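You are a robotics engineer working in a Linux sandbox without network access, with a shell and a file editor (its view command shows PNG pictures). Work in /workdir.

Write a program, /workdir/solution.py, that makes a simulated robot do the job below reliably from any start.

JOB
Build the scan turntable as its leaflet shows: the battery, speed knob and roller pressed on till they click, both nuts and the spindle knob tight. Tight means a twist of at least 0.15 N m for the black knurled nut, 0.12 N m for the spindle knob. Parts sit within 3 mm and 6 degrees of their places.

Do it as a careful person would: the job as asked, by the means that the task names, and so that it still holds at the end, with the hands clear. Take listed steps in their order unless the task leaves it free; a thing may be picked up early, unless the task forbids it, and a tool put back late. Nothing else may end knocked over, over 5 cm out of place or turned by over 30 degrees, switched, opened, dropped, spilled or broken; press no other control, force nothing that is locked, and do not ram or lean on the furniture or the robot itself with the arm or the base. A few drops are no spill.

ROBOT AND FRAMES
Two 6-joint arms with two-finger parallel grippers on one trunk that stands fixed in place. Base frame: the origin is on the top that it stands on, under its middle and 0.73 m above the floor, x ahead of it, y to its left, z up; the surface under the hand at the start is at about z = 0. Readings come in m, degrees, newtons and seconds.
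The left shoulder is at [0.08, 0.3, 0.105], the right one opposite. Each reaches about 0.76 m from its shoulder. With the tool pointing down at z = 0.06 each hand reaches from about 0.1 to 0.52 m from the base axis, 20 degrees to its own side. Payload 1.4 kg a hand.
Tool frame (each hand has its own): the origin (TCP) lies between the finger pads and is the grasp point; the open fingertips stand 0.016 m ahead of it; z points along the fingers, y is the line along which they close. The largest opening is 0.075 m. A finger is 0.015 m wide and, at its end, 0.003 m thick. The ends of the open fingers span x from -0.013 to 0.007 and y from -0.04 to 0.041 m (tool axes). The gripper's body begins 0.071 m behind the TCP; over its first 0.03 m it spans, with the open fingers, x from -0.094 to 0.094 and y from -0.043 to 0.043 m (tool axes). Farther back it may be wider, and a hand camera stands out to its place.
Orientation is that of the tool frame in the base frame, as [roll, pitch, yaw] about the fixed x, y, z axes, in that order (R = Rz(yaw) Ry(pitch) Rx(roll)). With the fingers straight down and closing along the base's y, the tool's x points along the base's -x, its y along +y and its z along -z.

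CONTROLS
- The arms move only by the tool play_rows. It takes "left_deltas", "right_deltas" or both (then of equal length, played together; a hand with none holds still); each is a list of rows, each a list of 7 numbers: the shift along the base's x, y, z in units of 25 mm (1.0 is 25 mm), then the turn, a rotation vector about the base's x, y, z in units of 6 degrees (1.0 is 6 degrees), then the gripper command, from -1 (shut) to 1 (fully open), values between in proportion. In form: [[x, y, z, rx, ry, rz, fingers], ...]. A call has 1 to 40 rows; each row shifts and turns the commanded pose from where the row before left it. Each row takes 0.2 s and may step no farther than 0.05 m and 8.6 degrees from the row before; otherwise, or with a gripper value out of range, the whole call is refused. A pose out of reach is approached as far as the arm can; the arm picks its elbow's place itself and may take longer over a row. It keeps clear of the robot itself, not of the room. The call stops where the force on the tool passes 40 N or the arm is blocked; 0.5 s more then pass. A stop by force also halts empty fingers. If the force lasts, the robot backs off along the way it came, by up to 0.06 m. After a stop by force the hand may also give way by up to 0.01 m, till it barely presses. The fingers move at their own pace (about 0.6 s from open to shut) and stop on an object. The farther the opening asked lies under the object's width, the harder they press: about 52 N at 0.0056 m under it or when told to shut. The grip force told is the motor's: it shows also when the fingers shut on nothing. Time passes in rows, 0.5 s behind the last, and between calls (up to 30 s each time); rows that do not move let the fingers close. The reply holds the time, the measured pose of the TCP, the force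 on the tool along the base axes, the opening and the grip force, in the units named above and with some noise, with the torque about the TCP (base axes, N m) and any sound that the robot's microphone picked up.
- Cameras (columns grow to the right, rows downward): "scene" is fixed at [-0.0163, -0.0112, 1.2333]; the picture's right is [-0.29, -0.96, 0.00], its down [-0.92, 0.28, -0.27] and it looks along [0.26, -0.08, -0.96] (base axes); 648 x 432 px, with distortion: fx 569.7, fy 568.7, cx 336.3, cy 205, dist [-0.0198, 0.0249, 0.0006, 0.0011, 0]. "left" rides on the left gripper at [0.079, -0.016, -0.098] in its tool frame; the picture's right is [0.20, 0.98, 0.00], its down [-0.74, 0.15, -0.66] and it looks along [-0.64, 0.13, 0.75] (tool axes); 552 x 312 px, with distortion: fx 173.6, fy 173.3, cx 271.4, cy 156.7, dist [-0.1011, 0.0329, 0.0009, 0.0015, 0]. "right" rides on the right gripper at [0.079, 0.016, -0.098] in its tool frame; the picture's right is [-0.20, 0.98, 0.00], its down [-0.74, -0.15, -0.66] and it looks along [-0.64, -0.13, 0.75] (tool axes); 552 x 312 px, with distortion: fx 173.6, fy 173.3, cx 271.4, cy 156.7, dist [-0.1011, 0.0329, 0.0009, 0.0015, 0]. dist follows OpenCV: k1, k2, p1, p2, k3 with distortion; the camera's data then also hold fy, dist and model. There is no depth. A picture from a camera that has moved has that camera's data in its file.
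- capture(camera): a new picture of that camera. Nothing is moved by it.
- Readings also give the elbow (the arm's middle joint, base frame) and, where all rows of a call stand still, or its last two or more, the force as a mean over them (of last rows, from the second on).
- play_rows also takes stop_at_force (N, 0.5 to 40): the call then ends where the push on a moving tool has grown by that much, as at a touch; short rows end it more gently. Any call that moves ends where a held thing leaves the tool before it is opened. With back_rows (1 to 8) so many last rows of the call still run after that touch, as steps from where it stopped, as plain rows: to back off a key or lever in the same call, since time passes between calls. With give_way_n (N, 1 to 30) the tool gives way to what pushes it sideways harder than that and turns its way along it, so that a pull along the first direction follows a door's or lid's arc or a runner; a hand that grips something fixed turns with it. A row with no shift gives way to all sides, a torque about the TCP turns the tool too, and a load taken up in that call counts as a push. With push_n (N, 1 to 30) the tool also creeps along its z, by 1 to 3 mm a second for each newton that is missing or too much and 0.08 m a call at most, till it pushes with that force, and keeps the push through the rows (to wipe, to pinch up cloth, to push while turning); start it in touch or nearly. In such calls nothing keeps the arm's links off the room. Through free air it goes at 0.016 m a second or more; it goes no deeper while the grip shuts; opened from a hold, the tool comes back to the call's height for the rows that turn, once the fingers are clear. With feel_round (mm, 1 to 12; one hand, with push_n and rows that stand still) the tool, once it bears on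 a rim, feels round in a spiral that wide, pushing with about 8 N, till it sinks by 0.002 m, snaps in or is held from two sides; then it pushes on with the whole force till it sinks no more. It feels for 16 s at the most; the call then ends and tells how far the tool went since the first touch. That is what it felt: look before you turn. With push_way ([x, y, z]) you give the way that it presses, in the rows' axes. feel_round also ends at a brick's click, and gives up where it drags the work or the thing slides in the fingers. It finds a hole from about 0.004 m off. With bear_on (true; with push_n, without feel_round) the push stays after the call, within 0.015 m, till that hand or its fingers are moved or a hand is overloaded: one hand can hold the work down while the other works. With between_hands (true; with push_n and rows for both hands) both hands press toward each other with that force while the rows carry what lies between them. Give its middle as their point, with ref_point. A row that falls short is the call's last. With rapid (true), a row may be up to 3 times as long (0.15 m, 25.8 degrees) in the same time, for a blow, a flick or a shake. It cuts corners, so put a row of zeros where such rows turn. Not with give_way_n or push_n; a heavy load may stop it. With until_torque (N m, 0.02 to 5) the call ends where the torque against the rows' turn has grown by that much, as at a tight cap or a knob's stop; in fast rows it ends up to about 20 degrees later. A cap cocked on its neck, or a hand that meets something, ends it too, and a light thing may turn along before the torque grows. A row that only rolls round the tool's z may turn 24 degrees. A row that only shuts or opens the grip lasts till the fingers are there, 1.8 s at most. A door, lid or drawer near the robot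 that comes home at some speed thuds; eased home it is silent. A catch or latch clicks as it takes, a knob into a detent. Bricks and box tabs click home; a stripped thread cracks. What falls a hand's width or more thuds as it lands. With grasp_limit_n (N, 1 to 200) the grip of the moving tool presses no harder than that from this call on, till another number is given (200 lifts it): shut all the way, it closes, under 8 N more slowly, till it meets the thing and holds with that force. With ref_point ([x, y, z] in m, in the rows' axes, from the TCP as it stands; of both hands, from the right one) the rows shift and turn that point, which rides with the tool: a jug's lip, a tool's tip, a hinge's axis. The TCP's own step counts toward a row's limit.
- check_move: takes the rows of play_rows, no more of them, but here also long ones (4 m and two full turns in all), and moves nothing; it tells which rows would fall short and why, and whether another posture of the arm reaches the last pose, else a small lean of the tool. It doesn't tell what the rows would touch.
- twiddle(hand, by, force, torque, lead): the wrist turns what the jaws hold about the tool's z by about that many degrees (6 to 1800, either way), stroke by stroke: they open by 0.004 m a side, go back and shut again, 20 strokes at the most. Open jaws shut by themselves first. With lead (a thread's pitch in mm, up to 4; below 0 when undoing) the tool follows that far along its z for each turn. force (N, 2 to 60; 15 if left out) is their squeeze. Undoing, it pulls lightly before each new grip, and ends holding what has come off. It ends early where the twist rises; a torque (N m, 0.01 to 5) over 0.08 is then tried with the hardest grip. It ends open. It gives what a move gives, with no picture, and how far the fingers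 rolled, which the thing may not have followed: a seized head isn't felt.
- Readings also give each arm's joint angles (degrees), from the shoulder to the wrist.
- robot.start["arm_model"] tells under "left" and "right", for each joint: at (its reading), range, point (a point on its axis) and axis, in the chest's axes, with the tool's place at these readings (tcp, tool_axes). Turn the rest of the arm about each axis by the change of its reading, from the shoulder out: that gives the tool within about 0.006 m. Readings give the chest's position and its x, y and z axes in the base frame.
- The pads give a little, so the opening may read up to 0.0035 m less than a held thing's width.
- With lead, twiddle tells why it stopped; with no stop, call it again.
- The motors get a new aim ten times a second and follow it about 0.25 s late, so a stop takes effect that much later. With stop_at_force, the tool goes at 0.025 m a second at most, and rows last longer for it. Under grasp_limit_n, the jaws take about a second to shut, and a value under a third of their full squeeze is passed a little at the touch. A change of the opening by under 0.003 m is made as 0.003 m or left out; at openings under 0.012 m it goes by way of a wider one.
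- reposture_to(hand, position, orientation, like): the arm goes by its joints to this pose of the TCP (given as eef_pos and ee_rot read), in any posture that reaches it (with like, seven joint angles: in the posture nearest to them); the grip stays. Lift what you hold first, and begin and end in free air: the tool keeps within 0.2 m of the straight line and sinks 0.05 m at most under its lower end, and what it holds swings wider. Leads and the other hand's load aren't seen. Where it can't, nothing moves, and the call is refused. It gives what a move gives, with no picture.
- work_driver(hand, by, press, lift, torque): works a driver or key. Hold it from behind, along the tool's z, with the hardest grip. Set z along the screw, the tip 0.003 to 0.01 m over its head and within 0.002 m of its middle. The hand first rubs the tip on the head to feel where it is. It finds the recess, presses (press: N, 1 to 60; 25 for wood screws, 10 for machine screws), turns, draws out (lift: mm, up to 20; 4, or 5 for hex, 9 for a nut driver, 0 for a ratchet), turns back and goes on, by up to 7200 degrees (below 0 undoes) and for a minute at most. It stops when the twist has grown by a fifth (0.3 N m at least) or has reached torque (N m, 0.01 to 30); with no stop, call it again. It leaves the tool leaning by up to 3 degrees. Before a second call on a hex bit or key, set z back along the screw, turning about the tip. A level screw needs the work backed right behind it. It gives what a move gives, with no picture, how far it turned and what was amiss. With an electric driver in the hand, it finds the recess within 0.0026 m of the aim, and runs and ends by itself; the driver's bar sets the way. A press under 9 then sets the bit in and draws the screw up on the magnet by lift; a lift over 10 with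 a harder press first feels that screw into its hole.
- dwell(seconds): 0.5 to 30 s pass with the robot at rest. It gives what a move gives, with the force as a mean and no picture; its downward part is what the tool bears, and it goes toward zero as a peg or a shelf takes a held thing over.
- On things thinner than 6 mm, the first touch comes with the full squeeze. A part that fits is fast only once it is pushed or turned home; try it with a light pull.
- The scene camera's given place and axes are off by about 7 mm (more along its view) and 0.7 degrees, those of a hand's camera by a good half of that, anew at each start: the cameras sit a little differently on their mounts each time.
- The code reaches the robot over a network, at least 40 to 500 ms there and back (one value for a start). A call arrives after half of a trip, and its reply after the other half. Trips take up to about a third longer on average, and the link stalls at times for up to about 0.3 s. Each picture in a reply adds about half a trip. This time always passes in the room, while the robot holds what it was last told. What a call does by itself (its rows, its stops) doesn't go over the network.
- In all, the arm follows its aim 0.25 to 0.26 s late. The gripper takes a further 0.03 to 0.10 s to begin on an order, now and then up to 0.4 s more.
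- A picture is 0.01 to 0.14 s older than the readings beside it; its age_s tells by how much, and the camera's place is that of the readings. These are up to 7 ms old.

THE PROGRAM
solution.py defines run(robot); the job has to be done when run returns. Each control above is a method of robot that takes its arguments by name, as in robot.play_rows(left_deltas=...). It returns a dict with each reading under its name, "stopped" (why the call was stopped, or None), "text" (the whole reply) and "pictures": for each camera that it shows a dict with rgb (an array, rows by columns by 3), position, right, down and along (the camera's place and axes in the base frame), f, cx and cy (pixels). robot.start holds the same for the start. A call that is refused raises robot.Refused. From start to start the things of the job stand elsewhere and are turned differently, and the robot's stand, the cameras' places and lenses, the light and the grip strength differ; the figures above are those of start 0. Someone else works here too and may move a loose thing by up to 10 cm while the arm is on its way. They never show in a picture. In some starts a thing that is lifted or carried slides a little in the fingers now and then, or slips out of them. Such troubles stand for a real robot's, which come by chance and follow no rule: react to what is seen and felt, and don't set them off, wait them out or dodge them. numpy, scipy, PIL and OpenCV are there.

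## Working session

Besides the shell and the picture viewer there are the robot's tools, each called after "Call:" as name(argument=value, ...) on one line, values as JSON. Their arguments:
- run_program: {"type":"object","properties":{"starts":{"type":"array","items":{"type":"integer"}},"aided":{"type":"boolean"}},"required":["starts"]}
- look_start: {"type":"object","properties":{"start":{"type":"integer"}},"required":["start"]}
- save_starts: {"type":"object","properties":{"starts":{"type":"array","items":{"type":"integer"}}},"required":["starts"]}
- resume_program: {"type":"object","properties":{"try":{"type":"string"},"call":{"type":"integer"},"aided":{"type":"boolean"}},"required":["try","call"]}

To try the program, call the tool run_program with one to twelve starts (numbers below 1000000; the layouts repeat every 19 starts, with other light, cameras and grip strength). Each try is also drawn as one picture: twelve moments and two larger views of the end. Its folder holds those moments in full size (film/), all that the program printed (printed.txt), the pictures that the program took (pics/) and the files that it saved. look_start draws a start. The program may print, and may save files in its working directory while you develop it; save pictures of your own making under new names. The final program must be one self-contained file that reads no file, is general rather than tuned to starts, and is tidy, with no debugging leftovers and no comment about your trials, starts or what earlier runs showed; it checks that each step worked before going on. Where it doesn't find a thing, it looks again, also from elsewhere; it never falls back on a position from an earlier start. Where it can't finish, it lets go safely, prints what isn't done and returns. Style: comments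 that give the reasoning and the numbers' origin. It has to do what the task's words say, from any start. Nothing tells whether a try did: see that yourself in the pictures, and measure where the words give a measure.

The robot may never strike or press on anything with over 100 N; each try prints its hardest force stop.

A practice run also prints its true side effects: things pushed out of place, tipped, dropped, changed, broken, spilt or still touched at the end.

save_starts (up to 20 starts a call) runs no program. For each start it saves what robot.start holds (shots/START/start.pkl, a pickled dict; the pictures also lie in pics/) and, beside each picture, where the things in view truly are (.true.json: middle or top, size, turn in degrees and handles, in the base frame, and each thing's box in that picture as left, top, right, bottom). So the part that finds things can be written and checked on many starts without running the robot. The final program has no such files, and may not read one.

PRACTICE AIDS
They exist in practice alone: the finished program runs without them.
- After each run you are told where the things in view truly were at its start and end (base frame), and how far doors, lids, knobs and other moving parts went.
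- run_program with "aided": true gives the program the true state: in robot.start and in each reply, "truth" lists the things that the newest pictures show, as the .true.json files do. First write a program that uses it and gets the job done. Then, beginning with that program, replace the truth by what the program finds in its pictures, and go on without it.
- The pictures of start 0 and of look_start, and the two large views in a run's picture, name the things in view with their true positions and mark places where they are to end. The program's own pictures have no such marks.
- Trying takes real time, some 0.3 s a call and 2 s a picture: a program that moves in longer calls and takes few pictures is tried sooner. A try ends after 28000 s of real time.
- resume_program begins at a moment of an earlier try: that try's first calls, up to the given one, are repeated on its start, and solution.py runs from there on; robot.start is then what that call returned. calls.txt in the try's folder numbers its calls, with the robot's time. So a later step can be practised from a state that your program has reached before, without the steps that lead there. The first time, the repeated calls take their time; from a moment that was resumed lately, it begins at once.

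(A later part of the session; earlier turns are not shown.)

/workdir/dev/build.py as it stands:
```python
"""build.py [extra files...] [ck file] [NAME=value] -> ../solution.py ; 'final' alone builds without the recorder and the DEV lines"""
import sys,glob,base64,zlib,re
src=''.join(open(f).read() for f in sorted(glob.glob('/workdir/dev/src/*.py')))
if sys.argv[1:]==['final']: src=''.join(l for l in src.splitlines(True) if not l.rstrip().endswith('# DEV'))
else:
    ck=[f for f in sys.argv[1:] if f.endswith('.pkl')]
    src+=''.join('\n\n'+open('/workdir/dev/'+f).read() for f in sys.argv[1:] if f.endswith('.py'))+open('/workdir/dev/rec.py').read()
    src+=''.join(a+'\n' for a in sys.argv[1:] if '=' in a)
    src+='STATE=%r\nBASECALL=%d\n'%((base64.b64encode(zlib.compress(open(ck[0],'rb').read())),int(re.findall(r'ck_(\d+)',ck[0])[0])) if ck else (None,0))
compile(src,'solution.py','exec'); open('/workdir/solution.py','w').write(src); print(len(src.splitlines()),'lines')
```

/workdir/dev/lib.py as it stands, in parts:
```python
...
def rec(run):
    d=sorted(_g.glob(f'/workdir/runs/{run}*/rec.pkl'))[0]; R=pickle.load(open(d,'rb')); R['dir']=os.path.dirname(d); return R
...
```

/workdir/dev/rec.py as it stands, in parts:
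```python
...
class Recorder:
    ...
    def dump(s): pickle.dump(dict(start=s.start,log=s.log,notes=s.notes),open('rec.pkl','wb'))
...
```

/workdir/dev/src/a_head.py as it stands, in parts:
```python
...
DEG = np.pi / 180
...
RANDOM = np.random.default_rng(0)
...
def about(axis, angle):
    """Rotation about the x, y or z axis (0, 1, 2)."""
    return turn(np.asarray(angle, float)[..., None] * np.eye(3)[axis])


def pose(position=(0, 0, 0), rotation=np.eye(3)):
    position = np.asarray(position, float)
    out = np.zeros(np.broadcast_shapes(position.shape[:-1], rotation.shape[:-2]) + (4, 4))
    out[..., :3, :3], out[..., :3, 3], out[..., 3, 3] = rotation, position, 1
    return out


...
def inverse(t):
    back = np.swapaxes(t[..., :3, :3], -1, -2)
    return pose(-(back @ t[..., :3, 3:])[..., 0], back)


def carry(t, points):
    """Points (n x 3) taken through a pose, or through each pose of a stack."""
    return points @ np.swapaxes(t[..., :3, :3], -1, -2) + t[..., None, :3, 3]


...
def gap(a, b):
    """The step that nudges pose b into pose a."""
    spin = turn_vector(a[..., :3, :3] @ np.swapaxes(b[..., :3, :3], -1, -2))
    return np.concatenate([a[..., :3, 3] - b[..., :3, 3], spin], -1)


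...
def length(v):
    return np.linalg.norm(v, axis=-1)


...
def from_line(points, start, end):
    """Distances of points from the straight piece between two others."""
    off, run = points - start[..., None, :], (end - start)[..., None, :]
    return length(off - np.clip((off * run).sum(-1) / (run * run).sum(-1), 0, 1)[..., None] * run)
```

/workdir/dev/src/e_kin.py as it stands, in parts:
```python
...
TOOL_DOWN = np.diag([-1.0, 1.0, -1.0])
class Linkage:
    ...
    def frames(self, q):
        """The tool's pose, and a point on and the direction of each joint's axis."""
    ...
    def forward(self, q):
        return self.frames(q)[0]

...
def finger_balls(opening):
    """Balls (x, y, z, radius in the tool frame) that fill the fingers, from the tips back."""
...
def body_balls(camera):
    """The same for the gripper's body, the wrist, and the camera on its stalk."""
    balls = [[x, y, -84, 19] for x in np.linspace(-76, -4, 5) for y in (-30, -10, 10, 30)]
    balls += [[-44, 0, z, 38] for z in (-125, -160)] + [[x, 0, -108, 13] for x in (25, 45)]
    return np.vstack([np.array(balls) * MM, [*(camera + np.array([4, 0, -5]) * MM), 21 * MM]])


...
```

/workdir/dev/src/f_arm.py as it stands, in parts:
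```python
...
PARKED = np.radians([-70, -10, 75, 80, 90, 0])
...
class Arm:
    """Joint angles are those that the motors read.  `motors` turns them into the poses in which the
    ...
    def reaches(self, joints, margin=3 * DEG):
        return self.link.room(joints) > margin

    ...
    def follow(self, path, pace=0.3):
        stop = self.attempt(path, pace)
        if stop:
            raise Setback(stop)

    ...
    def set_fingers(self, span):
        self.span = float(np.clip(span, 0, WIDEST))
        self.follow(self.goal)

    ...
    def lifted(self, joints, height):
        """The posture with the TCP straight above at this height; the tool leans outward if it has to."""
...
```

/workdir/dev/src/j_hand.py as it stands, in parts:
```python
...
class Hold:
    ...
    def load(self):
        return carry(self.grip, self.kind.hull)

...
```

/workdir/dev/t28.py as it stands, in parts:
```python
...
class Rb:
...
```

View /workdir/v/a.png

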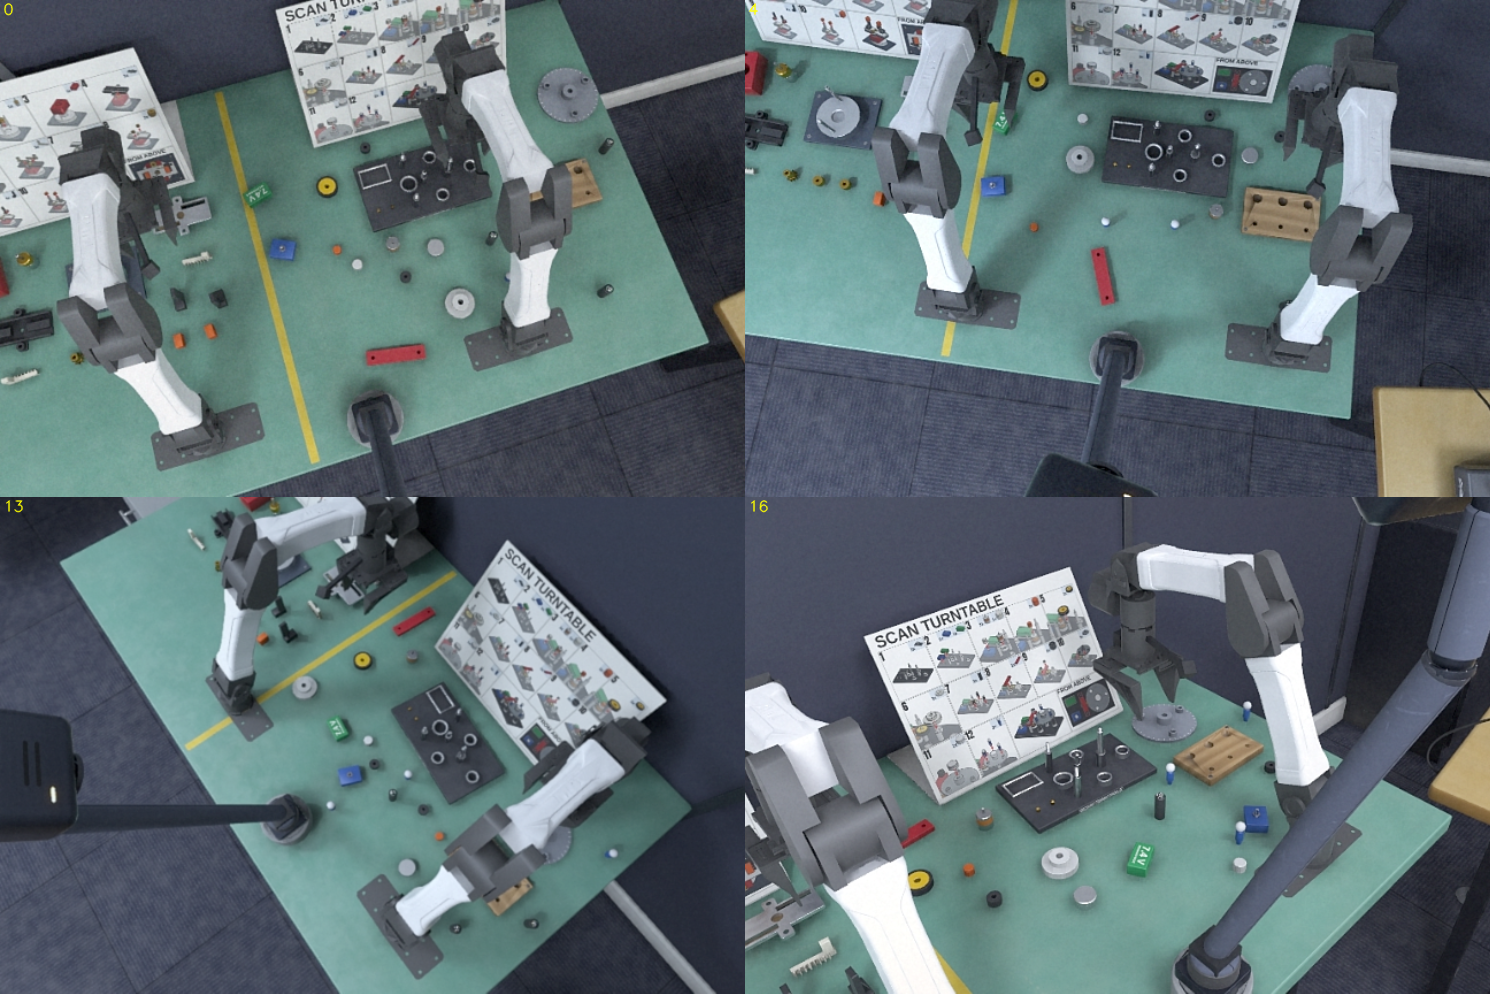

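```bash
cd /workdir/dev; cat > y2.py <<'EOF'
def run(robot):
    arms=[Arm(robot,d) for d in('left','right')]; L,A=arms; out=[]
    def probe(a,q):
        P=a.motors.forward(np.linspace(a.aim,q,30)); st=gap(P[1:],P[:-1])/np.repeat([0.025,6*DEG],3)
        try: r=robot.check_move(**{a.side+'_deltas':np.c_[st,np.full(len(st),0.0)].tolist()})
        except robot.Refused as e: r=dict(text='REF '+str(e))
        out.append((a.side,q,r['text'])); return r['text']
    def sample(a,c,r0,r1,n,t0):
        k=0
        while k<n:
            r,az=RANDOM.uniform(r0,r1),RANDOM.uniform(-60,100)*DEG; R=about(2,RANDOM.uniform(0,360)*DEG)@about(1,-RANDOM.uniform(t0,54)*DEG)@TOOL_DOWN
            q=a.motors.inverse(pose([c[0]+r*np.cos(az),c[1]+r*np.sin(az),RANDOM.uniform(.02,.06)],R))
            if a.reaches(q): k+=1; t=probe(a,q)
    L.follow([L.lifted(L.joints,0.22),PARKED],1.0); A.follow(A.motors.inverse(pose([.3,-.3,.15],TOOL_DOWN)),1.0); A.set_fingers(0.0375)
    sample(A,(.06,-.3),.06,.16,420,-30)
    A.follow(PARKED,1.0); L.follow(L.motors.inverse(pose([.3,.1,.15],TOOL_DOWN)),1.0); L.set_fingers(0.0375)
    sample(L,(.06,-.3),.05,.14,100,0); sample(L,(0,0),.05,.14,100,0)
    pickle.dump(out,open('probe.pkl','wb'))
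    import collections,re
    for t,n in collections.Counter(re.sub(r'[-\d.]+','N',o[2])[:170] for o in out).most_common(5): print(n,t)
EOF
python build.py y2.py
```

```text
1683 lines
```

Call:
run_program(starts=[5], aided=true)

```text
start 5: the program ran to its end; ended at 47 s after 626 calls; force stops 0; side effects: none; picture: runs/018_start5/film.png
truly, at the start (base frame, m): turntable base middle [0.407, -0.045, 0.048], turned -90.0 degrees; speed controller middle [0.135, 0.088, 0.016], turned -122.0 degrees; can motor middle [0.562, 0.263, 0.02], turned 62.0 degrees; idler wheel middle [0.111, 0.176, 0.006], turned 120.0 degrees; drum wheel middle [0.47, 0.299, 0.011], turned 84.0 degrees; ball post middle [0.503, -0.354, 0.026], turned 107.0 degrees; ball post middle [0.131, -0.163, 0.026], turned 23.0 degrees; ball post middle [0.287, -0.409, 0.026], turned -159.0 degrees; motor bridge middle [0.426, 0.144, 0.005], turned 104.0 degrees; scan platter middle [0.453, -0.258, 0.011], turned 0.0 degrees; marker peg middle [0.192, -0.109, 0.022], turned 37.0 degrees; marker peg middle [0.381, -0.414, 0.022], turned -42.0 degrees; battery pack middle [0.324, 0.326, 0.01], turned 18.0 degrees; speed knob middle [0.134, -0.014, 0.008], turned 86.0 degrees; drive roller middle [0.24, -0.113, 0.007], turned 139.0 degrees; black knurled nut middle [0.289, -0.117, 0.008], turned -160.0 degrees
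truly, at the end (base frame, m): turntable base middle [0.407, -0.045, 0.048], turned -90.0 degrees; speed controller middle [0.135, 0.088, 0.016], turned -122.0 degrees; can motor middle [0.562, 0.263, 0.02], turned 62.0 degrees; idler wheel middle [0.111, 0.176, 0.006], turned 120.0 degrees; drum wheel middle [0.47, 0.299, 0.011], turned 84.0 degrees; ball post middle [0.503, -0.354, 0.026], turned 107.0 degrees; ball post middle [0.131, -0.163, 0.026], turned 23.0 degrees; ball post middle [0.287, -0.409, 0.026], turned -159.0 degrees; motor bridge middle [0.426, 0.144, 0.005], turned 104.0 degrees; scan platter middle [0.453, -0.258, 0.011], turned 0.0 degrees; marker peg middle [0.192, -0.109, 0.022], turned 37.0 degrees; marker peg middle [0.221, -0.361, 0.022], turned 28.0 degrees; marker peg middle [0.381, -0.414, 0.022], turned -42.0 degrees; battery pack middle [0.324, 0.326, 0.01], turned 18.0 degrees; speed knob middle [0.134, -0.014, 0.008], turned 86.0 degrees; drive roller middle [0.24, -0.113, 0.007], turned 139.0 degrees
202 every row is in reach
39 right hand would fall short: row N, N, N, N, N, N (row N: the arm would meet the robot's body; short by N m and N degrees; no clear posture reaches the last pose from her
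28 right hand would fall short: row N, N, N, N, N, N, N, N, N (row N: the arm would meet the robot's body; short by N m and N degrees; no clear posture reaches the last pose
25 right hand would fall short: row N, N, N, N, N, N, N (row N: the arm would meet the robot's body; short by N m and N degrees; no clear posture reaches the last pose from 
23 right hand would fall short: row N, N, N, N, N, N, N, N (row N: the arm would meet the robot's body; short by N m and N degrees; no clear posture reaches the last pose fr
wall 78 calls 626 sim 36
```

```bash
cd /workdir/dev; cat > t32.py <<'EOF'
from t28 import *
import re,collections
R=rec('018'); arms={d:Arm(Rb(R['start']),d) for d in('left','right')}; O=pickle.load(open(R['dir']+'/probe.pkl','rb'))
print(collections.Counter(m for o in O for m in set(re.findall(r'row \d+: ([^;]*);',o[2]))))
def bad(t): return bool(re.search(r'\b29\b[ ,]',t.split('(')[0]+' '))
def feats(a,q):
    T,P,_=a.link.frames(q); H=np.vstack([finger_balls(.0375),body_balls(a.mount[:3,3])]); M=carry(T,H[:,:3]); return M,H[:,3],P
G=[slice(0,50),slice(50,130),slice(130,150),slice(150,152),slice(152,155)]
rows=[]
for d,q,t in O[:420]:
    M,r,P=feats(arms[d],q); col=from_line(M,P[0]*[1,1,0],P[0])-r; sh=length(M-P[1])-r; up=from_line(M,P[1],P[2])-r
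    rows.append([bad(t)]+[x[g].min()*1e3 for x in(col,sh,up) for g in G])
rows=np.array(rows); ok=rows[rows[:,0]==0,1:]; B=rows[rows[:,0]==1,1:]; print(len(ok),len(B))
np.set_printoptions(precision=0); print('min over ok',ok.min(0)); print('5th',np.sort(ok,0)[4])
m=lambda X:np.minimum(X[:,:5].min(1),X[:,10:].min(1))
print('ok',np.sort(m(ok))[:30]); print('bad',np.sort(m(B))[::-1][:40])
for b in B[np.argsort(-m(B))[:12]]: print(b)
for sl,c,nm in (slice(420,520),(.06,-.3),'other arm'),(slice(520,620),(0,0),'mast'):
    X=np.array([[bad(t)]+[(length(feats(arms[d],q)[0][g,:2]-c)-feats(arms[d],q)[1][g]).min()*1e3 for g in G] for d,q,t in O[sl]])
    print(nm,'ok',np.sort(X[X[:,0]==0,1:].min(1))[:14],'bad',np.sort(X[X[:,0]==1,1:].min(1))[::-1][:14])
EOF
python t32.py
```

```text
Counter({"the arm would meet the robot's body": 391, 'the arm would meet the other arm': 27})
140 280
min over ok [44. 35. 51. 91. 65. 73. 16. 14. 58. 40. 73. 16. 14. 58. 26.]
5th [ 80.  77.  79. 116.  73.  82.  50.  45.  76.  45.  82.  50.  45.  76.  38.]
ok [14. 26. 30. 33. 38. 38. 38. 39. 39. 40. 40. 41. 43. 43. 44. 45. 45. 45. 45. 46. 46. 47. 47. 48. 48. 48. 49. 50. 50. 51.]
bad [87. 76. 76. 72. 70. 63. 61. 56. 55. 54. 54. 52. 52. 51. 51. 51. 50. 50. 49. 48. 48. 47. 47. 47. 45. 44. 44. 44. 44. 43. 43. 42. 42. 42. 41. 40. 40. 40. 40. 39.]
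[123. 113. 117. 152. 155. 120.  89.  87. 119. 122. 120.  89.  87. 119. 107.]
[113. 101. 105. 141. 144. 114.  80.  76. 110. 110. 114.  80.  76. 110.  95.]
[113. 103. 106. 147. 119. 117.  80.  76. 113.  91. 117.  80.  76. 113.  90.]
[117. 102. 104. 132. 160. 118.  76.  72.  94. 128. 118.  76.  72.  94. 128.]
[115.  98.  99. 131. 144. 117.  75.  70.  93. 120. 117.  75.  70.  93. 120.]
[111. 104. 109. 153.  97. 110.  79.  75. 116.  65. 110.  79.  75. 116.  63.]
[ 68.  72.  86. 132. 103.  93.  64.  61. 103.  68.  93.  64.  61. 103.  63.]
[ 56.  60.  86. 131. 110.  78.  56.  58. 102.  71.  78.  56.  58. 102.  57.]
[105.  89.  90. 132. 121. 105.  60.  55.  92.  89. 105.  60.  55.  92.  89.]
[110.  88.  88. 127. 105. 109.  59.  54.  86.  90. 109.  59.  54.  86.  90.]
[ 96.  86.  92. 135. 127.  92.  56.  54.  94.  91.  92.  56.  54.  94.  91.]
[ 92.  84.  94. 125. 152.  87.  52.  54.  83. 117.  87.  52.  54.  83. 117.]
other arm ok [ 63.  67.  67.  68.  83.  84.  85.  86.  87.  89.  90.  91.  98. 101.] bad [111. 107.  96.  90.  88.  87.  85.  85.  85.  84.  83.  80.  80.  79.]
mast ok [15. 17. 18. 23. 25. 28. 28. 30. 32. 32. 33. 36. 37. 37.] bad [94. 71. 70. 58. 53. 51. 50. 50. 48. 47. 46. 42. 31. 30.]
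```

```bash
cd /workdir/dev; cat >> t32.py <<'EOF'
idx=np.arange(420); mm=m(rows[:,1:]); isb=rows[:,0]==1
def show(i):
    d,q,t=O[i]; T=arms[d].link.forward(q); print(i,round(mm[i]) if i<420 else '',(T[:3,3]*1e3).round(),np.degrees(q).round(),re.sub(r'(\d+, ){3,}','.., ',t)[28:230])
print()
for i in idx[~isb][np.argsort(mm[~isb])[:4]]: show(i)
for i in idx[isb][np.argsort(-mm[isb])[:7]]: show(i)
print(collections.Counter(re.sub(r'[-\d.]+','N',o[2].split(';')[-1])[:90] for o in O))
EOF
python t32.py | tail -13
```

```text
173 14 [ 126. -284.   41.] [ 80. -17. 151.  72. 105. -28.]  row .., 28 (row 23: the arm would meet the robot's body; short by 0.006 m and 3.0 degrees; no clear posture reaches the last pose from here)
177 26 [ 150. -336.   60.] [ -9.  -1. 132.  76.  95. -10.] 
243 30 [ 152. -330.   45.] [-18.   3. 132.  73.  90.  -0.] 
204 33 [ 177. -290.   59.] [ 17. -10. 133.  70.  94. -16.] 
182 87 [  86. -155.   50.] [119.  -8. 140.  65. 111. -50.]  row .., 29 (row 25: the arm would meet the robot's body; short by 0.006 m and 4.0 degrees; another posture of the arm reaches the last pose)
398 76 [  39. -165.   44.] [141.  -7. 142.  65. 112. -46.]  row .., 29 (row 21: the arm would meet the robot's body; short by 0.009 m and 6.0 degrees; no clear posture reaches the last pose from here)
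65 76 [ 104. -170.   31.] [ 91. -19. 143.  59.  94. -52.]  row 29 (row 29: the arm would meet the robot's body; short by 0.003 m and 2.0 degrees; no clear posture reaches the last pose from here; it does with the tool turned by [-15.0, -2.0, -1.0] degrees abou
311 72 [  73. -157.   34.] [ 99. -28. 146.  62.  87. -90.]  row 29 (row 29: the arm would meet the robot's body; short by 0.009 m and 6.0 degrees; no clear posture reaches the last pose from here; it does with the tool turned by [-15.0, -2.0, 1.0] degrees about
183 70 [  49. -161.   33.] [122. -20. 145.  70. 126. 114.]  row 27, 28, 29 (row 27: the arm would meet the robot's body; short by 0.006 m and 2.0 degrees; no clear posture reaches the last pose from here; it does with the tool turned by [-11.0, -3.0, -9.0] degr
179 63 [  60. -167.   41.] [101. -23. 142.  60.  89. -41.]  row 28, 29 (row 28: the arm would meet the robot's body; short by 0.004 m and 2.0 degrees; no clear posture reaches the last pose from here)
190 61 [ 112. -376.   22.] [-83.  -8. 144.  63.  81.  24.]  row .., 29 (row 26: the arm would meet the robot's body; short by 0.006 m and 3.0 degrees; no clear posture reaches the last pose from here)
Counter({' no clear posture reaches the last pose from here)': 261, 'every row is in reach': 202, ' it does with the tool turned by [N, N, N] degrees about the base axes)': 148, ' another posture of the arm reaches the last pose)': 9})
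```

```bash
cd /workdir/dev; ls; wc -l src/*
```

```text
V.pkl
V2.pkl
V3.pkl
V4.pkl
aid.py
bba.py
bfit.py
build.py
cal17.pkl
col.py
dims.py
dims1.pkl
e1.py
e2.py
e3.py
e4.py
e5.py
ffit.py
fke.py
fr.py
kin.py
lib.py
mock.py
mot.py
old
rec.py
refit.py
src
t1.py
t10.py
t11.py
t12.py
t13.py
t14.py
t15.py
t16.py
t17.py
t18.py
t19.py
t2.py
t20.py
t21.py
t22.py
t23.py
t24.py
t25.py
t26.py
t27.py
t28.py
t29.py
t3.py
t30.py
t31.py
t32.py
t4.py
t5.py
t6.py
t7.py
t8.py
t9.py
vis.py
vw.py
x1.py
x2.py
x3.py
x4.py
x5.py
x6.py
x7.py
xl.py
y1.py
y2.py
  123 src/a_head.py
  194 src/b_shapes.py
   85 src/c_kit.py
  168 src/d_view.py
  168 src/e_kin.py
  209 src/f_arm.py
   79 src/g_calib.py
   69 src/h_table.py
  104 src/i_plan.py
  230 src/j_hand.py
  187 src/k_job.py
 1616 total
```

```bash
cd /workdir/dev; cat src/a_head.py src/b_shapes.py src/c_kit.py
```

```text
"""Builds the scan turntable as its leaflet shows."""

import copy
import itertools

import cv2
import numpy as np
from scipy import ndimage
from scipy.optimize import least_squares
from scipy.spatial.transform import Rotation

MM = 0.001
DEG = np.pi / 180
UP = np.array([0.0, 0.0, 1.0])
RANDOM = np.random.default_rng(0)


class Setback(Exception):
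    """Something did not go as planned; the step has to be taken up anew."""


# ---------------------------------------------------------------------------
# Poses: 4 x 4 matrices; all helpers also take stacks of them.
# ---------------------------------------------------------------------------

def turn(vector):
    """Rotation matrix of a rotation vector."""
    vector = np.asarray(vector, float)
    flat = Rotation.from_rotvec(vector.reshape(-1, 3)).as_matrix()
    return flat.reshape(vector.shape[:-1] + (3, 3))


def turn_vector(matrix):
    """Rotation vector of a rotation matrix."""
    flat = Rotation.from_matrix(matrix.reshape(-1, 3, 3)).as_rotvec()
    return flat.reshape(matrix.shape[:-1])


def about(axis, angle):
    """Rotation about the x, y or z axis (0, 1, 2)."""
    return turn(np.asarray(angle, float)[..., None] * np.eye(3)[axis])


def pose(position=(0, 0, 0), rotation=np.eye(3)):
    position = np.asarray(position, float)
    out = np.zeros(np.broadcast_shapes(position.shape[:-1], rotation.shape[:-2]) + (4, 4))
    out[..., :3, :3], out[..., :3, 3], out[..., 3, 3] = rotation, position, 1
    return out


def standing(x, y, yaw=0.0, z=0.0):
    """Pose of an upright thing."""
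    return pose(np.stack(np.broadcast_arrays(x, y, z), -1), about(2, yaw))


def inverse(t):
    back = np.swapaxes(t[..., :3, :3], -1, -2)
    return pose(-(back @ t[..., :3, 3:])[..., 0], back)


def carry(t, points):
    """Points (n x 3) taken through a pose, or through each pose of a stack."""
    return points @ np.swapaxes(t[..., :3, :3], -1, -2) + t[..., None, :3, 3]


def shifted(t, shift):
    return pose(t[..., :3, 3] + shift, t[..., :3, :3])


def raised(t, height):
    return shifted(t, np.asarray(height)[..., None] * UP)


def nudged(t, step):
    """The pose shifted by step[:3] and turned about its own origin by step[3:]."""
    return pose(t[..., :3, 3] + step[..., :3], turn(step[..., 3:]) @ t[..., :3, :3])


def gap(a, b):
    """The step that nudges pose b into pose a."""
    spin = turn_vector(a[..., :3, :3] @ np.swapaxes(b[..., :3, :3], -1, -2))
    return np.concatenate([a[..., :3, 3] - b[..., :3, 3], spin], -1)


def yaw_of(t):
    return np.arctan2(t[..., 1, 0], t[..., 0, 0])


def lean_of(t):
    """Angle between a pose's z axis and the vertical."""
    return np.arccos(np.clip(t[..., 2, 2], -1, 1))


def wrapped(angle, period=2 * np.pi):
    return (angle + period / 2) % period - period / 2


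def length(v):
    return np.linalg.norm(v, axis=-1)


def unit(v):
    return v / (length(v)[..., None] + 1e-12)


def lever(arm):
    """Matrix that turns a step about one point into the same step about a point `arm` from it."""
    out = np.eye(6)
    out[:3, 3:] = np.cross(np.eye(3), arm).T
    return out


def spread(shift, spin, axes=np.eye(3), arm=np.zeros(3)):
    """Covariance of a step, from the standard deviations of a shift along and a turn about these
    axes; the step is taken about a point `arm` from the middle of that turn."""
    root = lever(arm) @ np.kron(np.eye(2), axes) * np.r_[np.broadcast_to(shift, 3), np.broadcast_to(spin, 3)]
    return root @ root.T


def from_line(points, start, end):
    """Distances of points from the straight piece between two others."""
    off, run = points - start[..., None, :], (end - start)[..., None, :]
    return length(off - np.clip((off * run).sum(-1) / (run * run).sum(-1), 0, 1)[..., None] * run)


# ---------------------------------------------------------------------------
# Shapes.  A thing's frame has its origin in the middle of its foot, z up.
# Solids are given in mm.  An edge's sign tells which side of it is brighter
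# (+1 outside, -1 inside, 0 either).
# ---------------------------------------------------------------------------

def circle_edge(x, y, radius, z, sign, pitch):
    angle = np.linspace(0, 2 * np.pi, max(8, 4 * round(np.pi / 2 * radius / pitch)), endpoint=False)
    c, s, zero = np.cos(angle), np.sin(angle), 0 * angle
    return np.c_[x + radius * c, y + radius * s, zero + z, -s, c, zero, zero + sign]


def line_edge(start, end, sign, pitch):
    """Rows of point, direction and sign along a straight edge."""
    start, run = np.array(start), np.subtract(end, start)
    count = max(1, round(length(run) / pitch))
    share = (np.arange(count)[:, None] + 0.5) / count
    return np.c_[start + share * run, np.tile(np.r_[unit(run), sign], (count, 1))]


def slab_span(start, run, low, high):
    """Where along rays they enter and leave the space between two parallel planes."""
    a, b = (low - start) / run, (high - start) / run
    return np.minimum(a, b), np.maximum(a, b)


SKIN = 0.4 * MM  # Solids are shrunk by this for sight lines, so that they don't hide their own edges.


class Cylinder:
    def __init__(self, radius, low, high, colour, top=None, at=(0, 0), sign=0):
        self.radius, self.low, self.high = radius * MM, low * MM, high * MM
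        self.at, self.side_colour, self.top_colour = np.array(at) * MM, colour, top or colour
        self.sign = sign

    def distance(self, points):
        out = np.hypot(points[..., 0] - self.at[0], points[..., 1] - self.at[1]) - self.radius
        over = np.maximum(points[..., 2] - self.high, self.low - points[..., 2])
        return np.hypot(np.maximum(out, 0), np.maximum(over, 0)) + np.minimum(np.maximum(out, over), 0)

    def hides(self, points, run):
        enter, leave = slab_span(points[:, 2], run[:, 2], self.low + SKIN, self.high - SKIN)
        enter, leave = np.maximum(enter, 0), np.minimum(leave, 1)
        off, flat = points[:, :2] - self.at, run[:, :2]
        nearest = np.clip(-(off * flat).sum(1) / (flat * flat).sum(1), enter, leave)
        return (enter < leave) & (length(off + nearest[:, None] * flat) < self.radius - SKIN)

    def edges(self, eye, pitch):
        out = [circle_edge(*self.at, self.radius, self.high, self.sign, pitch),
               circle_edge(*self.at, self.radius, self.low, 0, pitch)]
        way = eye[:2] - self.at
        half = np.arccos(min(1, self.radius / length(way)))
        for angle in np.arctan2(way[1], way[0]) + np.array([-half, half]):
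            foot = self.at + self.radius * np.array([np.cos(angle), np.sin(angle)])
            out.append(line_edge([*foot, self.low], [*foot, self.high], 0, pitch))
        return out

    def surface(self, pitch):
        out = []
        for z in np.linspace(self.low, self.high, 2 + int((self.high - self.low) / pitch)):
            out.append((circle_edge(*self.at, self.radius, z, 0, pitch)[:, :3], self.side_colour))
        for radius in np.arange(self.radius - pitch / 2, 0, -pitch):
            out.append((circle_edge(*self.at, radius, self.high, 0, pitch)[:, :3], self.top_colour))
        return out


class Box:
    def __init__(self, size, low, high, colour, top=None, at=(0, 0), sign=0):
        self.low_corner = np.r_[np.array(at) - np.array(size) / 2, low] * MM
        self.high_corner = np.r_[np.array(at) + np.array(size) / 2, high] * MM
        self.side_colour, self.top_colour, self.sign = colour, top or colour, sign

    def distance(self, points):
        out = np.maximum(points - self.high_corner, self.low_corner - points)
        return length(np.maximum(out, 0)) + np.minimum(out.max(-1), 0)

    def hides(self, points, run):
        enter, leave = slab_span(points, run, self.low_corner + SKIN, self.high_corner - SKIN)
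        return np.maximum(enter.max(1), 0) < np.minimum(leave.min(1), 1)

    def edges(self, eye, pitch):
        """With a sign, only the outline is given: between its own faces the contrast is poor."""
        (x0, y0, z0), (x1, y1, z1) = self.low_corner, self.high_corner
        corners = np.array([[x0, y0], [x1, y0], [x1, y1], [x0, y1]])
        out = []
        for a, b in zip(corners, np.roll(corners, -1, 0)):
            facing = (eye[:2] - a) @ [b[1] - a[1], a[0] - b[0]] > 0
            if facing:
                out.append(line_edge([*a, z0], [*b, z0], self.sign, pitch))
            if not (facing and self.sign):
                out.append(line_edge([*a, z1], [*b, z1], self.sign, pitch))
            out.append(line_edge([*a, z0], [*a, z1], 0, pitch))
        return out

    def surface(self, pitch):
        axes = [np.linspace(a, b, 2 + int((b - a) / pitch)) for a, b in zip(self.low_corner, self.high_corner)]
        grid = np.stack(np.meshgrid(*axes, indexing='ij'), -1)
        sides = [grid[0], grid[-1], grid[:, 0], grid[:, -1]]
        return [(s.reshape(-1, 3), self.side_colour) for s in sides] + [(grid[:, :, -1].reshape(-1, 3), self.top_colour)]


class Ball:
    def __init__(self, radius, z, colour):
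        self.radius, self.middle, self.colour = radius * MM, z * MM * UP, colour

    def distance(self, points):
        return length(points - self.middle) - self.radius

    def hides(self, points, run):
        off = points - self.middle
        nearest = np.clip(-(off * run).sum(1) / (run * run).sum(1), 0, 1)
        return length(off + nearest[:, None] * run) < self.radius - SKIN

    def edges(self, eye, pitch):
        way = unit(eye - self.middle)
        across = unit(np.cross(UP + 1e-6, way))
        axes = np.array([across, np.cross(way, across), way])
        rim = circle_edge(0, 0, self.radius, 0, 0, pitch)
        return [np.c_[rim[:, :3] @ axes + self.middle, rim[:, 3:6] @ axes, rim[:, 6]]]

    def surface(self, pitch):
        angles = np.arange(pitch / 2, np.pi * self.radius, pitch) / self.radius
        return [(circle_edge(0, 0, self.radius * np.sin(a), self.radius * np.cos(a), 0, pitch)[:, :3] + self.middle,
                 self.colour) for a in angles]


class Shape:
    """Solids, and the edges of holes and rims on their tops: rings (x, y, radius, z, sign) and
    frames (x, y, length, width, z, sign)."""

    def __init__(self, solids, rings=(), frames=(), pitch=1.5):
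        self.solids, self.pitch = solids, pitch * MM
        self.marks = [circle_edge(*np.multiply(ring[:4], MM), ring[4], self.pitch) for ring in rings]
        for x, y, a, b, z, sign in frames:
            corners = (np.array([[-a, -b, 0], [a, -b, 0], [a, b, 0], [-a, b, 0]]) / 2 + [x, y, z]) * MM
            self.marks += [line_edge(p, q, sign, self.pitch) for p, q in zip(corners, np.roll(corners, -1, 0))]
        self.pieces = [np.vstack([points for points, _ in solid.surface(6 * MM)]) for solid in solids]
        self.hull = np.vstack(self.pieces)
        self.height = self.hull[:, 2].max()
        self.radius = length(self.hull[:, :2]).max()
        self.middle = UP * self.height / 2
        self.reach = np.hypot(self.radius, self.height / 2)

    def distance(self, points):
        return np.min([solid.distance(points) for solid in self.solids], 0)

    def hides(self, points, eye):
        run = eye - points
        run = np.where(np.abs(run) < 1e-9, 1e-9, run)
        return np.any([solid.hides(points, run) for solid in self.solids], 0)

    def edges(self, eye):
        """The edge points that can be seen from `eye`."""
        rows = np.vstack(self.marks + [e for solid in self.solids for e in solid.edges(eye, self.pitch)])
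        return rows[~self.hides(rows[:, :3], eye)]


class Thing:
    """A shape that stands somewhere."""

    def __init__(self, shape, place):
        self.shape, self.pose = shape, place

    @property
    def pieces(self):
        return [carry(self.pose, piece) for piece in self.shape.pieces]

    def hides(self, points, eye):
        back = inverse(self.pose)
        return self.shape.hides(carry(back, points), carry(back, eye[None])[0])

    def edges(self, eye):
        rows = self.shape.edges(carry(inverse(self.pose), eye[None])[0])
        return np.c_[carry(self.pose, rows[:, :3]), rows[:, 3:6] @ self.pose[:3, :3].T, rows[:, 6]]


class Assembly:
    """Several things that are seen as one shape."""

    def __init__(self, things):
        self.things = list(things)

    @property
    def pieces(self):
        return [piece for thing in self.things for piece in thing.pieces]

    def hides(self, points, eye):
        return np.any([thing.hides(points, eye) for thing in self.things], 0)

    def edges(self, eye):
        rows = np.vstack([thing.edges(eye) for thing in self.things])
        return rows[~self.hides(rows[:, :3], eye)]


# ---------------------------------------------------------------------------
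# The kit.  Sizes were measured by fitting these shapes to close pictures from all sides.
# ---------------------------------------------------------------------------

def thirds(radius, middle=0.0):
    return [(middle + radius * np.cos(a), radius * np.sin(a)) for a in np.radians([0, 120, 240])]


# Places on the base plate, whose x runs from the battery's end to the turntable's (mm).
FRAME, PINS, MOTOR_RING, AXLE, SPINDLE = (-88.6, 38), (-88.8, -34.5), (-29.6, 0), (1.2, 0), (52, 0)
STUDS = [(-29.6, -43.1), (-29.6, 43.1)]
POST_RINGS = thirds(48.2, SPINDLE[0])
PLATE = 13.5


def stepped_pin(at, *steps):
    """A pin on the plate, from the radius and the top of each of its steps."""
    lows = [PLATE] + [top for _, top in steps]
    return [Cylinder(radius, low, top, 'metal', at=at) for (radius, top), low in zip(steps, lows)]


BASE = Shape(
    [Box((250, 140), 2.7, PLATE, 'dark', sign=1), Cylinder(17.3, PLATE, 25.2, 'metal', at=MOTOR_RING, sign=-1)]
    + [Cylinder(2.2, PLATE, 21, 'yellow', at=(PINS[0] + x, PINS[1]), sign=-1) for x in (-14, 14)]
    + [Cylinder(13.3, PLATE, 25.1, 'metal', at=at, sign=-1) for at in POST_RINGS]
    + [solid for at in STUDS for solid in stepped_pin(at, (6.4, 58), (2.7, 76.8))]
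    + stepped_pin(AXLE, (6.7, 43.4), (3.9, 61.3)) + stepped_pin(SPINDLE, (9.1, 43.6), (5, 87.6), (2.4, 97.2)),
    rings=[(*MOTOR_RING, 14.1, 25.2, 1)] + [(*at, 9.3, 25.1, 1) for at in POST_RINGS],
    frames=[(*FRAME, 61.2, 39.5, 18.7, -1), (*FRAME, 53.4, 31.9, 18.7, 1)], pitch=3)


class Kind(Shape):
    """A kind of part.  It is gripped `level` above its foot, across one of its `widths` (along
    its y and, if there are two, along its x), or anyhow if the grip is `round`.  Turned by
    `period` degrees it is the same."""

    def __init__(self, name, solids, level, widths, round=True, period=15, **marks):
        super().__init__(solids, **marks)
        self.name, self.level, self.period = name, level * MM, period
        self.grips = {yaw: widths[0] * MM for yaw in range(0, 360, 15)} if round else {
            yaw + half: width * MM for yaw, width in zip((0, 90), widths) for half in (0, 180) if width}


CONTROLLER = Kind('speed controller', [Box((45.7, 35.6), 0.6, 17.5, 'blue'), Cylinder(5.7, 17.5, 20.4, 'metal'),
                                       Cylinder(2.8, 20.4, 30.3, 'metal')], 11, (36, 46), round=False, period=180)
BATTERY = Kind('battery', [Box((51.6, 30), 0, 19.3, 'green')], 14, (30, 52), round=False, period=180)
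MOTOR = Kind('motor', [Cylinder(13.1, 0, 11, 'metal'), Cylinder(13.2, 11, 23.5, 'orange'),
                       Cylinder(13.1, 23.5, 27.5, 'metal'), Cylinder(2.1, 27.5, 38.2, 'metal')], 21, (26,))
SPEED_KNOB = Kind('speed knob', [Cylinder(9.8, 0.5, 14.5, 'white')], 9, (20,))
ROLLER = Kind('roller', [Cylinder(8, 0.1, 12, 'orange')], 9, (16,))
IDLER = Kind('idler', [Cylinder(22.2, 0.8, 11.8, 'black')], 9, (44,), rings=[(0, 0, 17.3, 11.8, -1), (0, 0, 5, 11.8, 1)])
DRUM = Kind('drum', [Cylinder(28.2, 1, 12.1, 'white'), Cylinder(16.1, 12.1, 22.1, 'white')], 20.5, (32,),
            rings=[(0, 0, 5.6, 22.1, 1)])
POST = Kind('ball post', [Cylinder(9, 0, 44.2, 'dark'), Ball(5.6, 46.5, 'metal')], 33, (18,))
BRIDGE = Kind('bridge', [Box((25.8, 110.3), 0, 10.1, 'red')], 8.5, (0, 26), round=False, period=180,
              rings=[(0, y, 4.1, 10.1, 1) for _, y in STUDS])
NUT = Kind('nut', [Cylinder(10.8, 0.5, 15.5, 'black')], 10, (22,), rings=[(0, 0, 3, 15.5, 1)])
BOSSES = thirds(48)
PLATTER = Kind('platter', [Cylinder(64, 0.5, 6, 'grey'), Cylinder(15, 6, 22, 'grey')]
               + [Cylinder(7.6, 6, 15.3, 'grey', at=at) for at in BOSSES], 16, (30,), period=120,
               rings=[(0, 0, 5.6, 22, 1)] + [(*at, 4.3, 15.3, 1) for at in BOSSES])
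SPINDLE_KNOB = Kind('spindle knob', [Cylinder(15.8, 0.5, 15.5, 'metal')], 10, (32,))
PEG = Kind('marker peg', [Cylinder(3.8, 0, 10, 'blue'), Cylinder(6.4, 10, 30.5, 'blue'), Ball(8, 36.7, 'white')], 27, (16,))


class Step:
    """A part and its place, `at` (mm) on the base or on the part that is its `host`.  Heights are
    of the part's foot above the table: it meets the pin or the hole's mouth at `rim` (and nothing
    above `top`), goes in from up to `play` off, and ends at `seat`."""

    def __init__(self, kind, at, seat, rim, play, finish=None, host=None, top=None):
        self.kind, self.at, self.finish, self.host = kind, np.array(at) * MM, finish, host
        self.seat, self.rim, self.play, self.top = seat * MM, rim * MM, play * MM, (top or rim) * MM


# The leaflet's steps, in its order.
STEPS = [Step(CONTROLLER, PINS, 14, 22, 0.9), Step(BATTERY, FRAME, 14, 19, 1.3, 'click'),
         Step(MOTOR, MOTOR_RING, 14, 25.5, 1.5), Step(SPEED_KNOB, (0, 0), 35, 45, 0.9, 'click', CONTROLLER),
         Step(ROLLER, (0, 0), 44, 53, 0.9, 'click', MOTOR), Step(IDLER, AXLE, 44, 61.5, 1.1),
         Step(DRUM, SPINDLE, 44, 88, 1.3, top=97), *[Step(POST, at, 14, 25.5, 1.2) for at in POST_RINGS],
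         Step(BRIDGE, MOTOR_RING, 58, 77, 1.5), *[Step(NUT, at, 68, 77, 1.5, 'screw') for at in STUDS],
         Step(PLATTER, SPINDLE, 66, 88, 1.3, top=97), Step(SPINDLE_KNOB, SPINDLE, 88, 97, 1.5, 'screw'),
         *[Step(PEG, at, 72, 81.5, 1.0, host=PLATTER) for at in BOSSES]]
```

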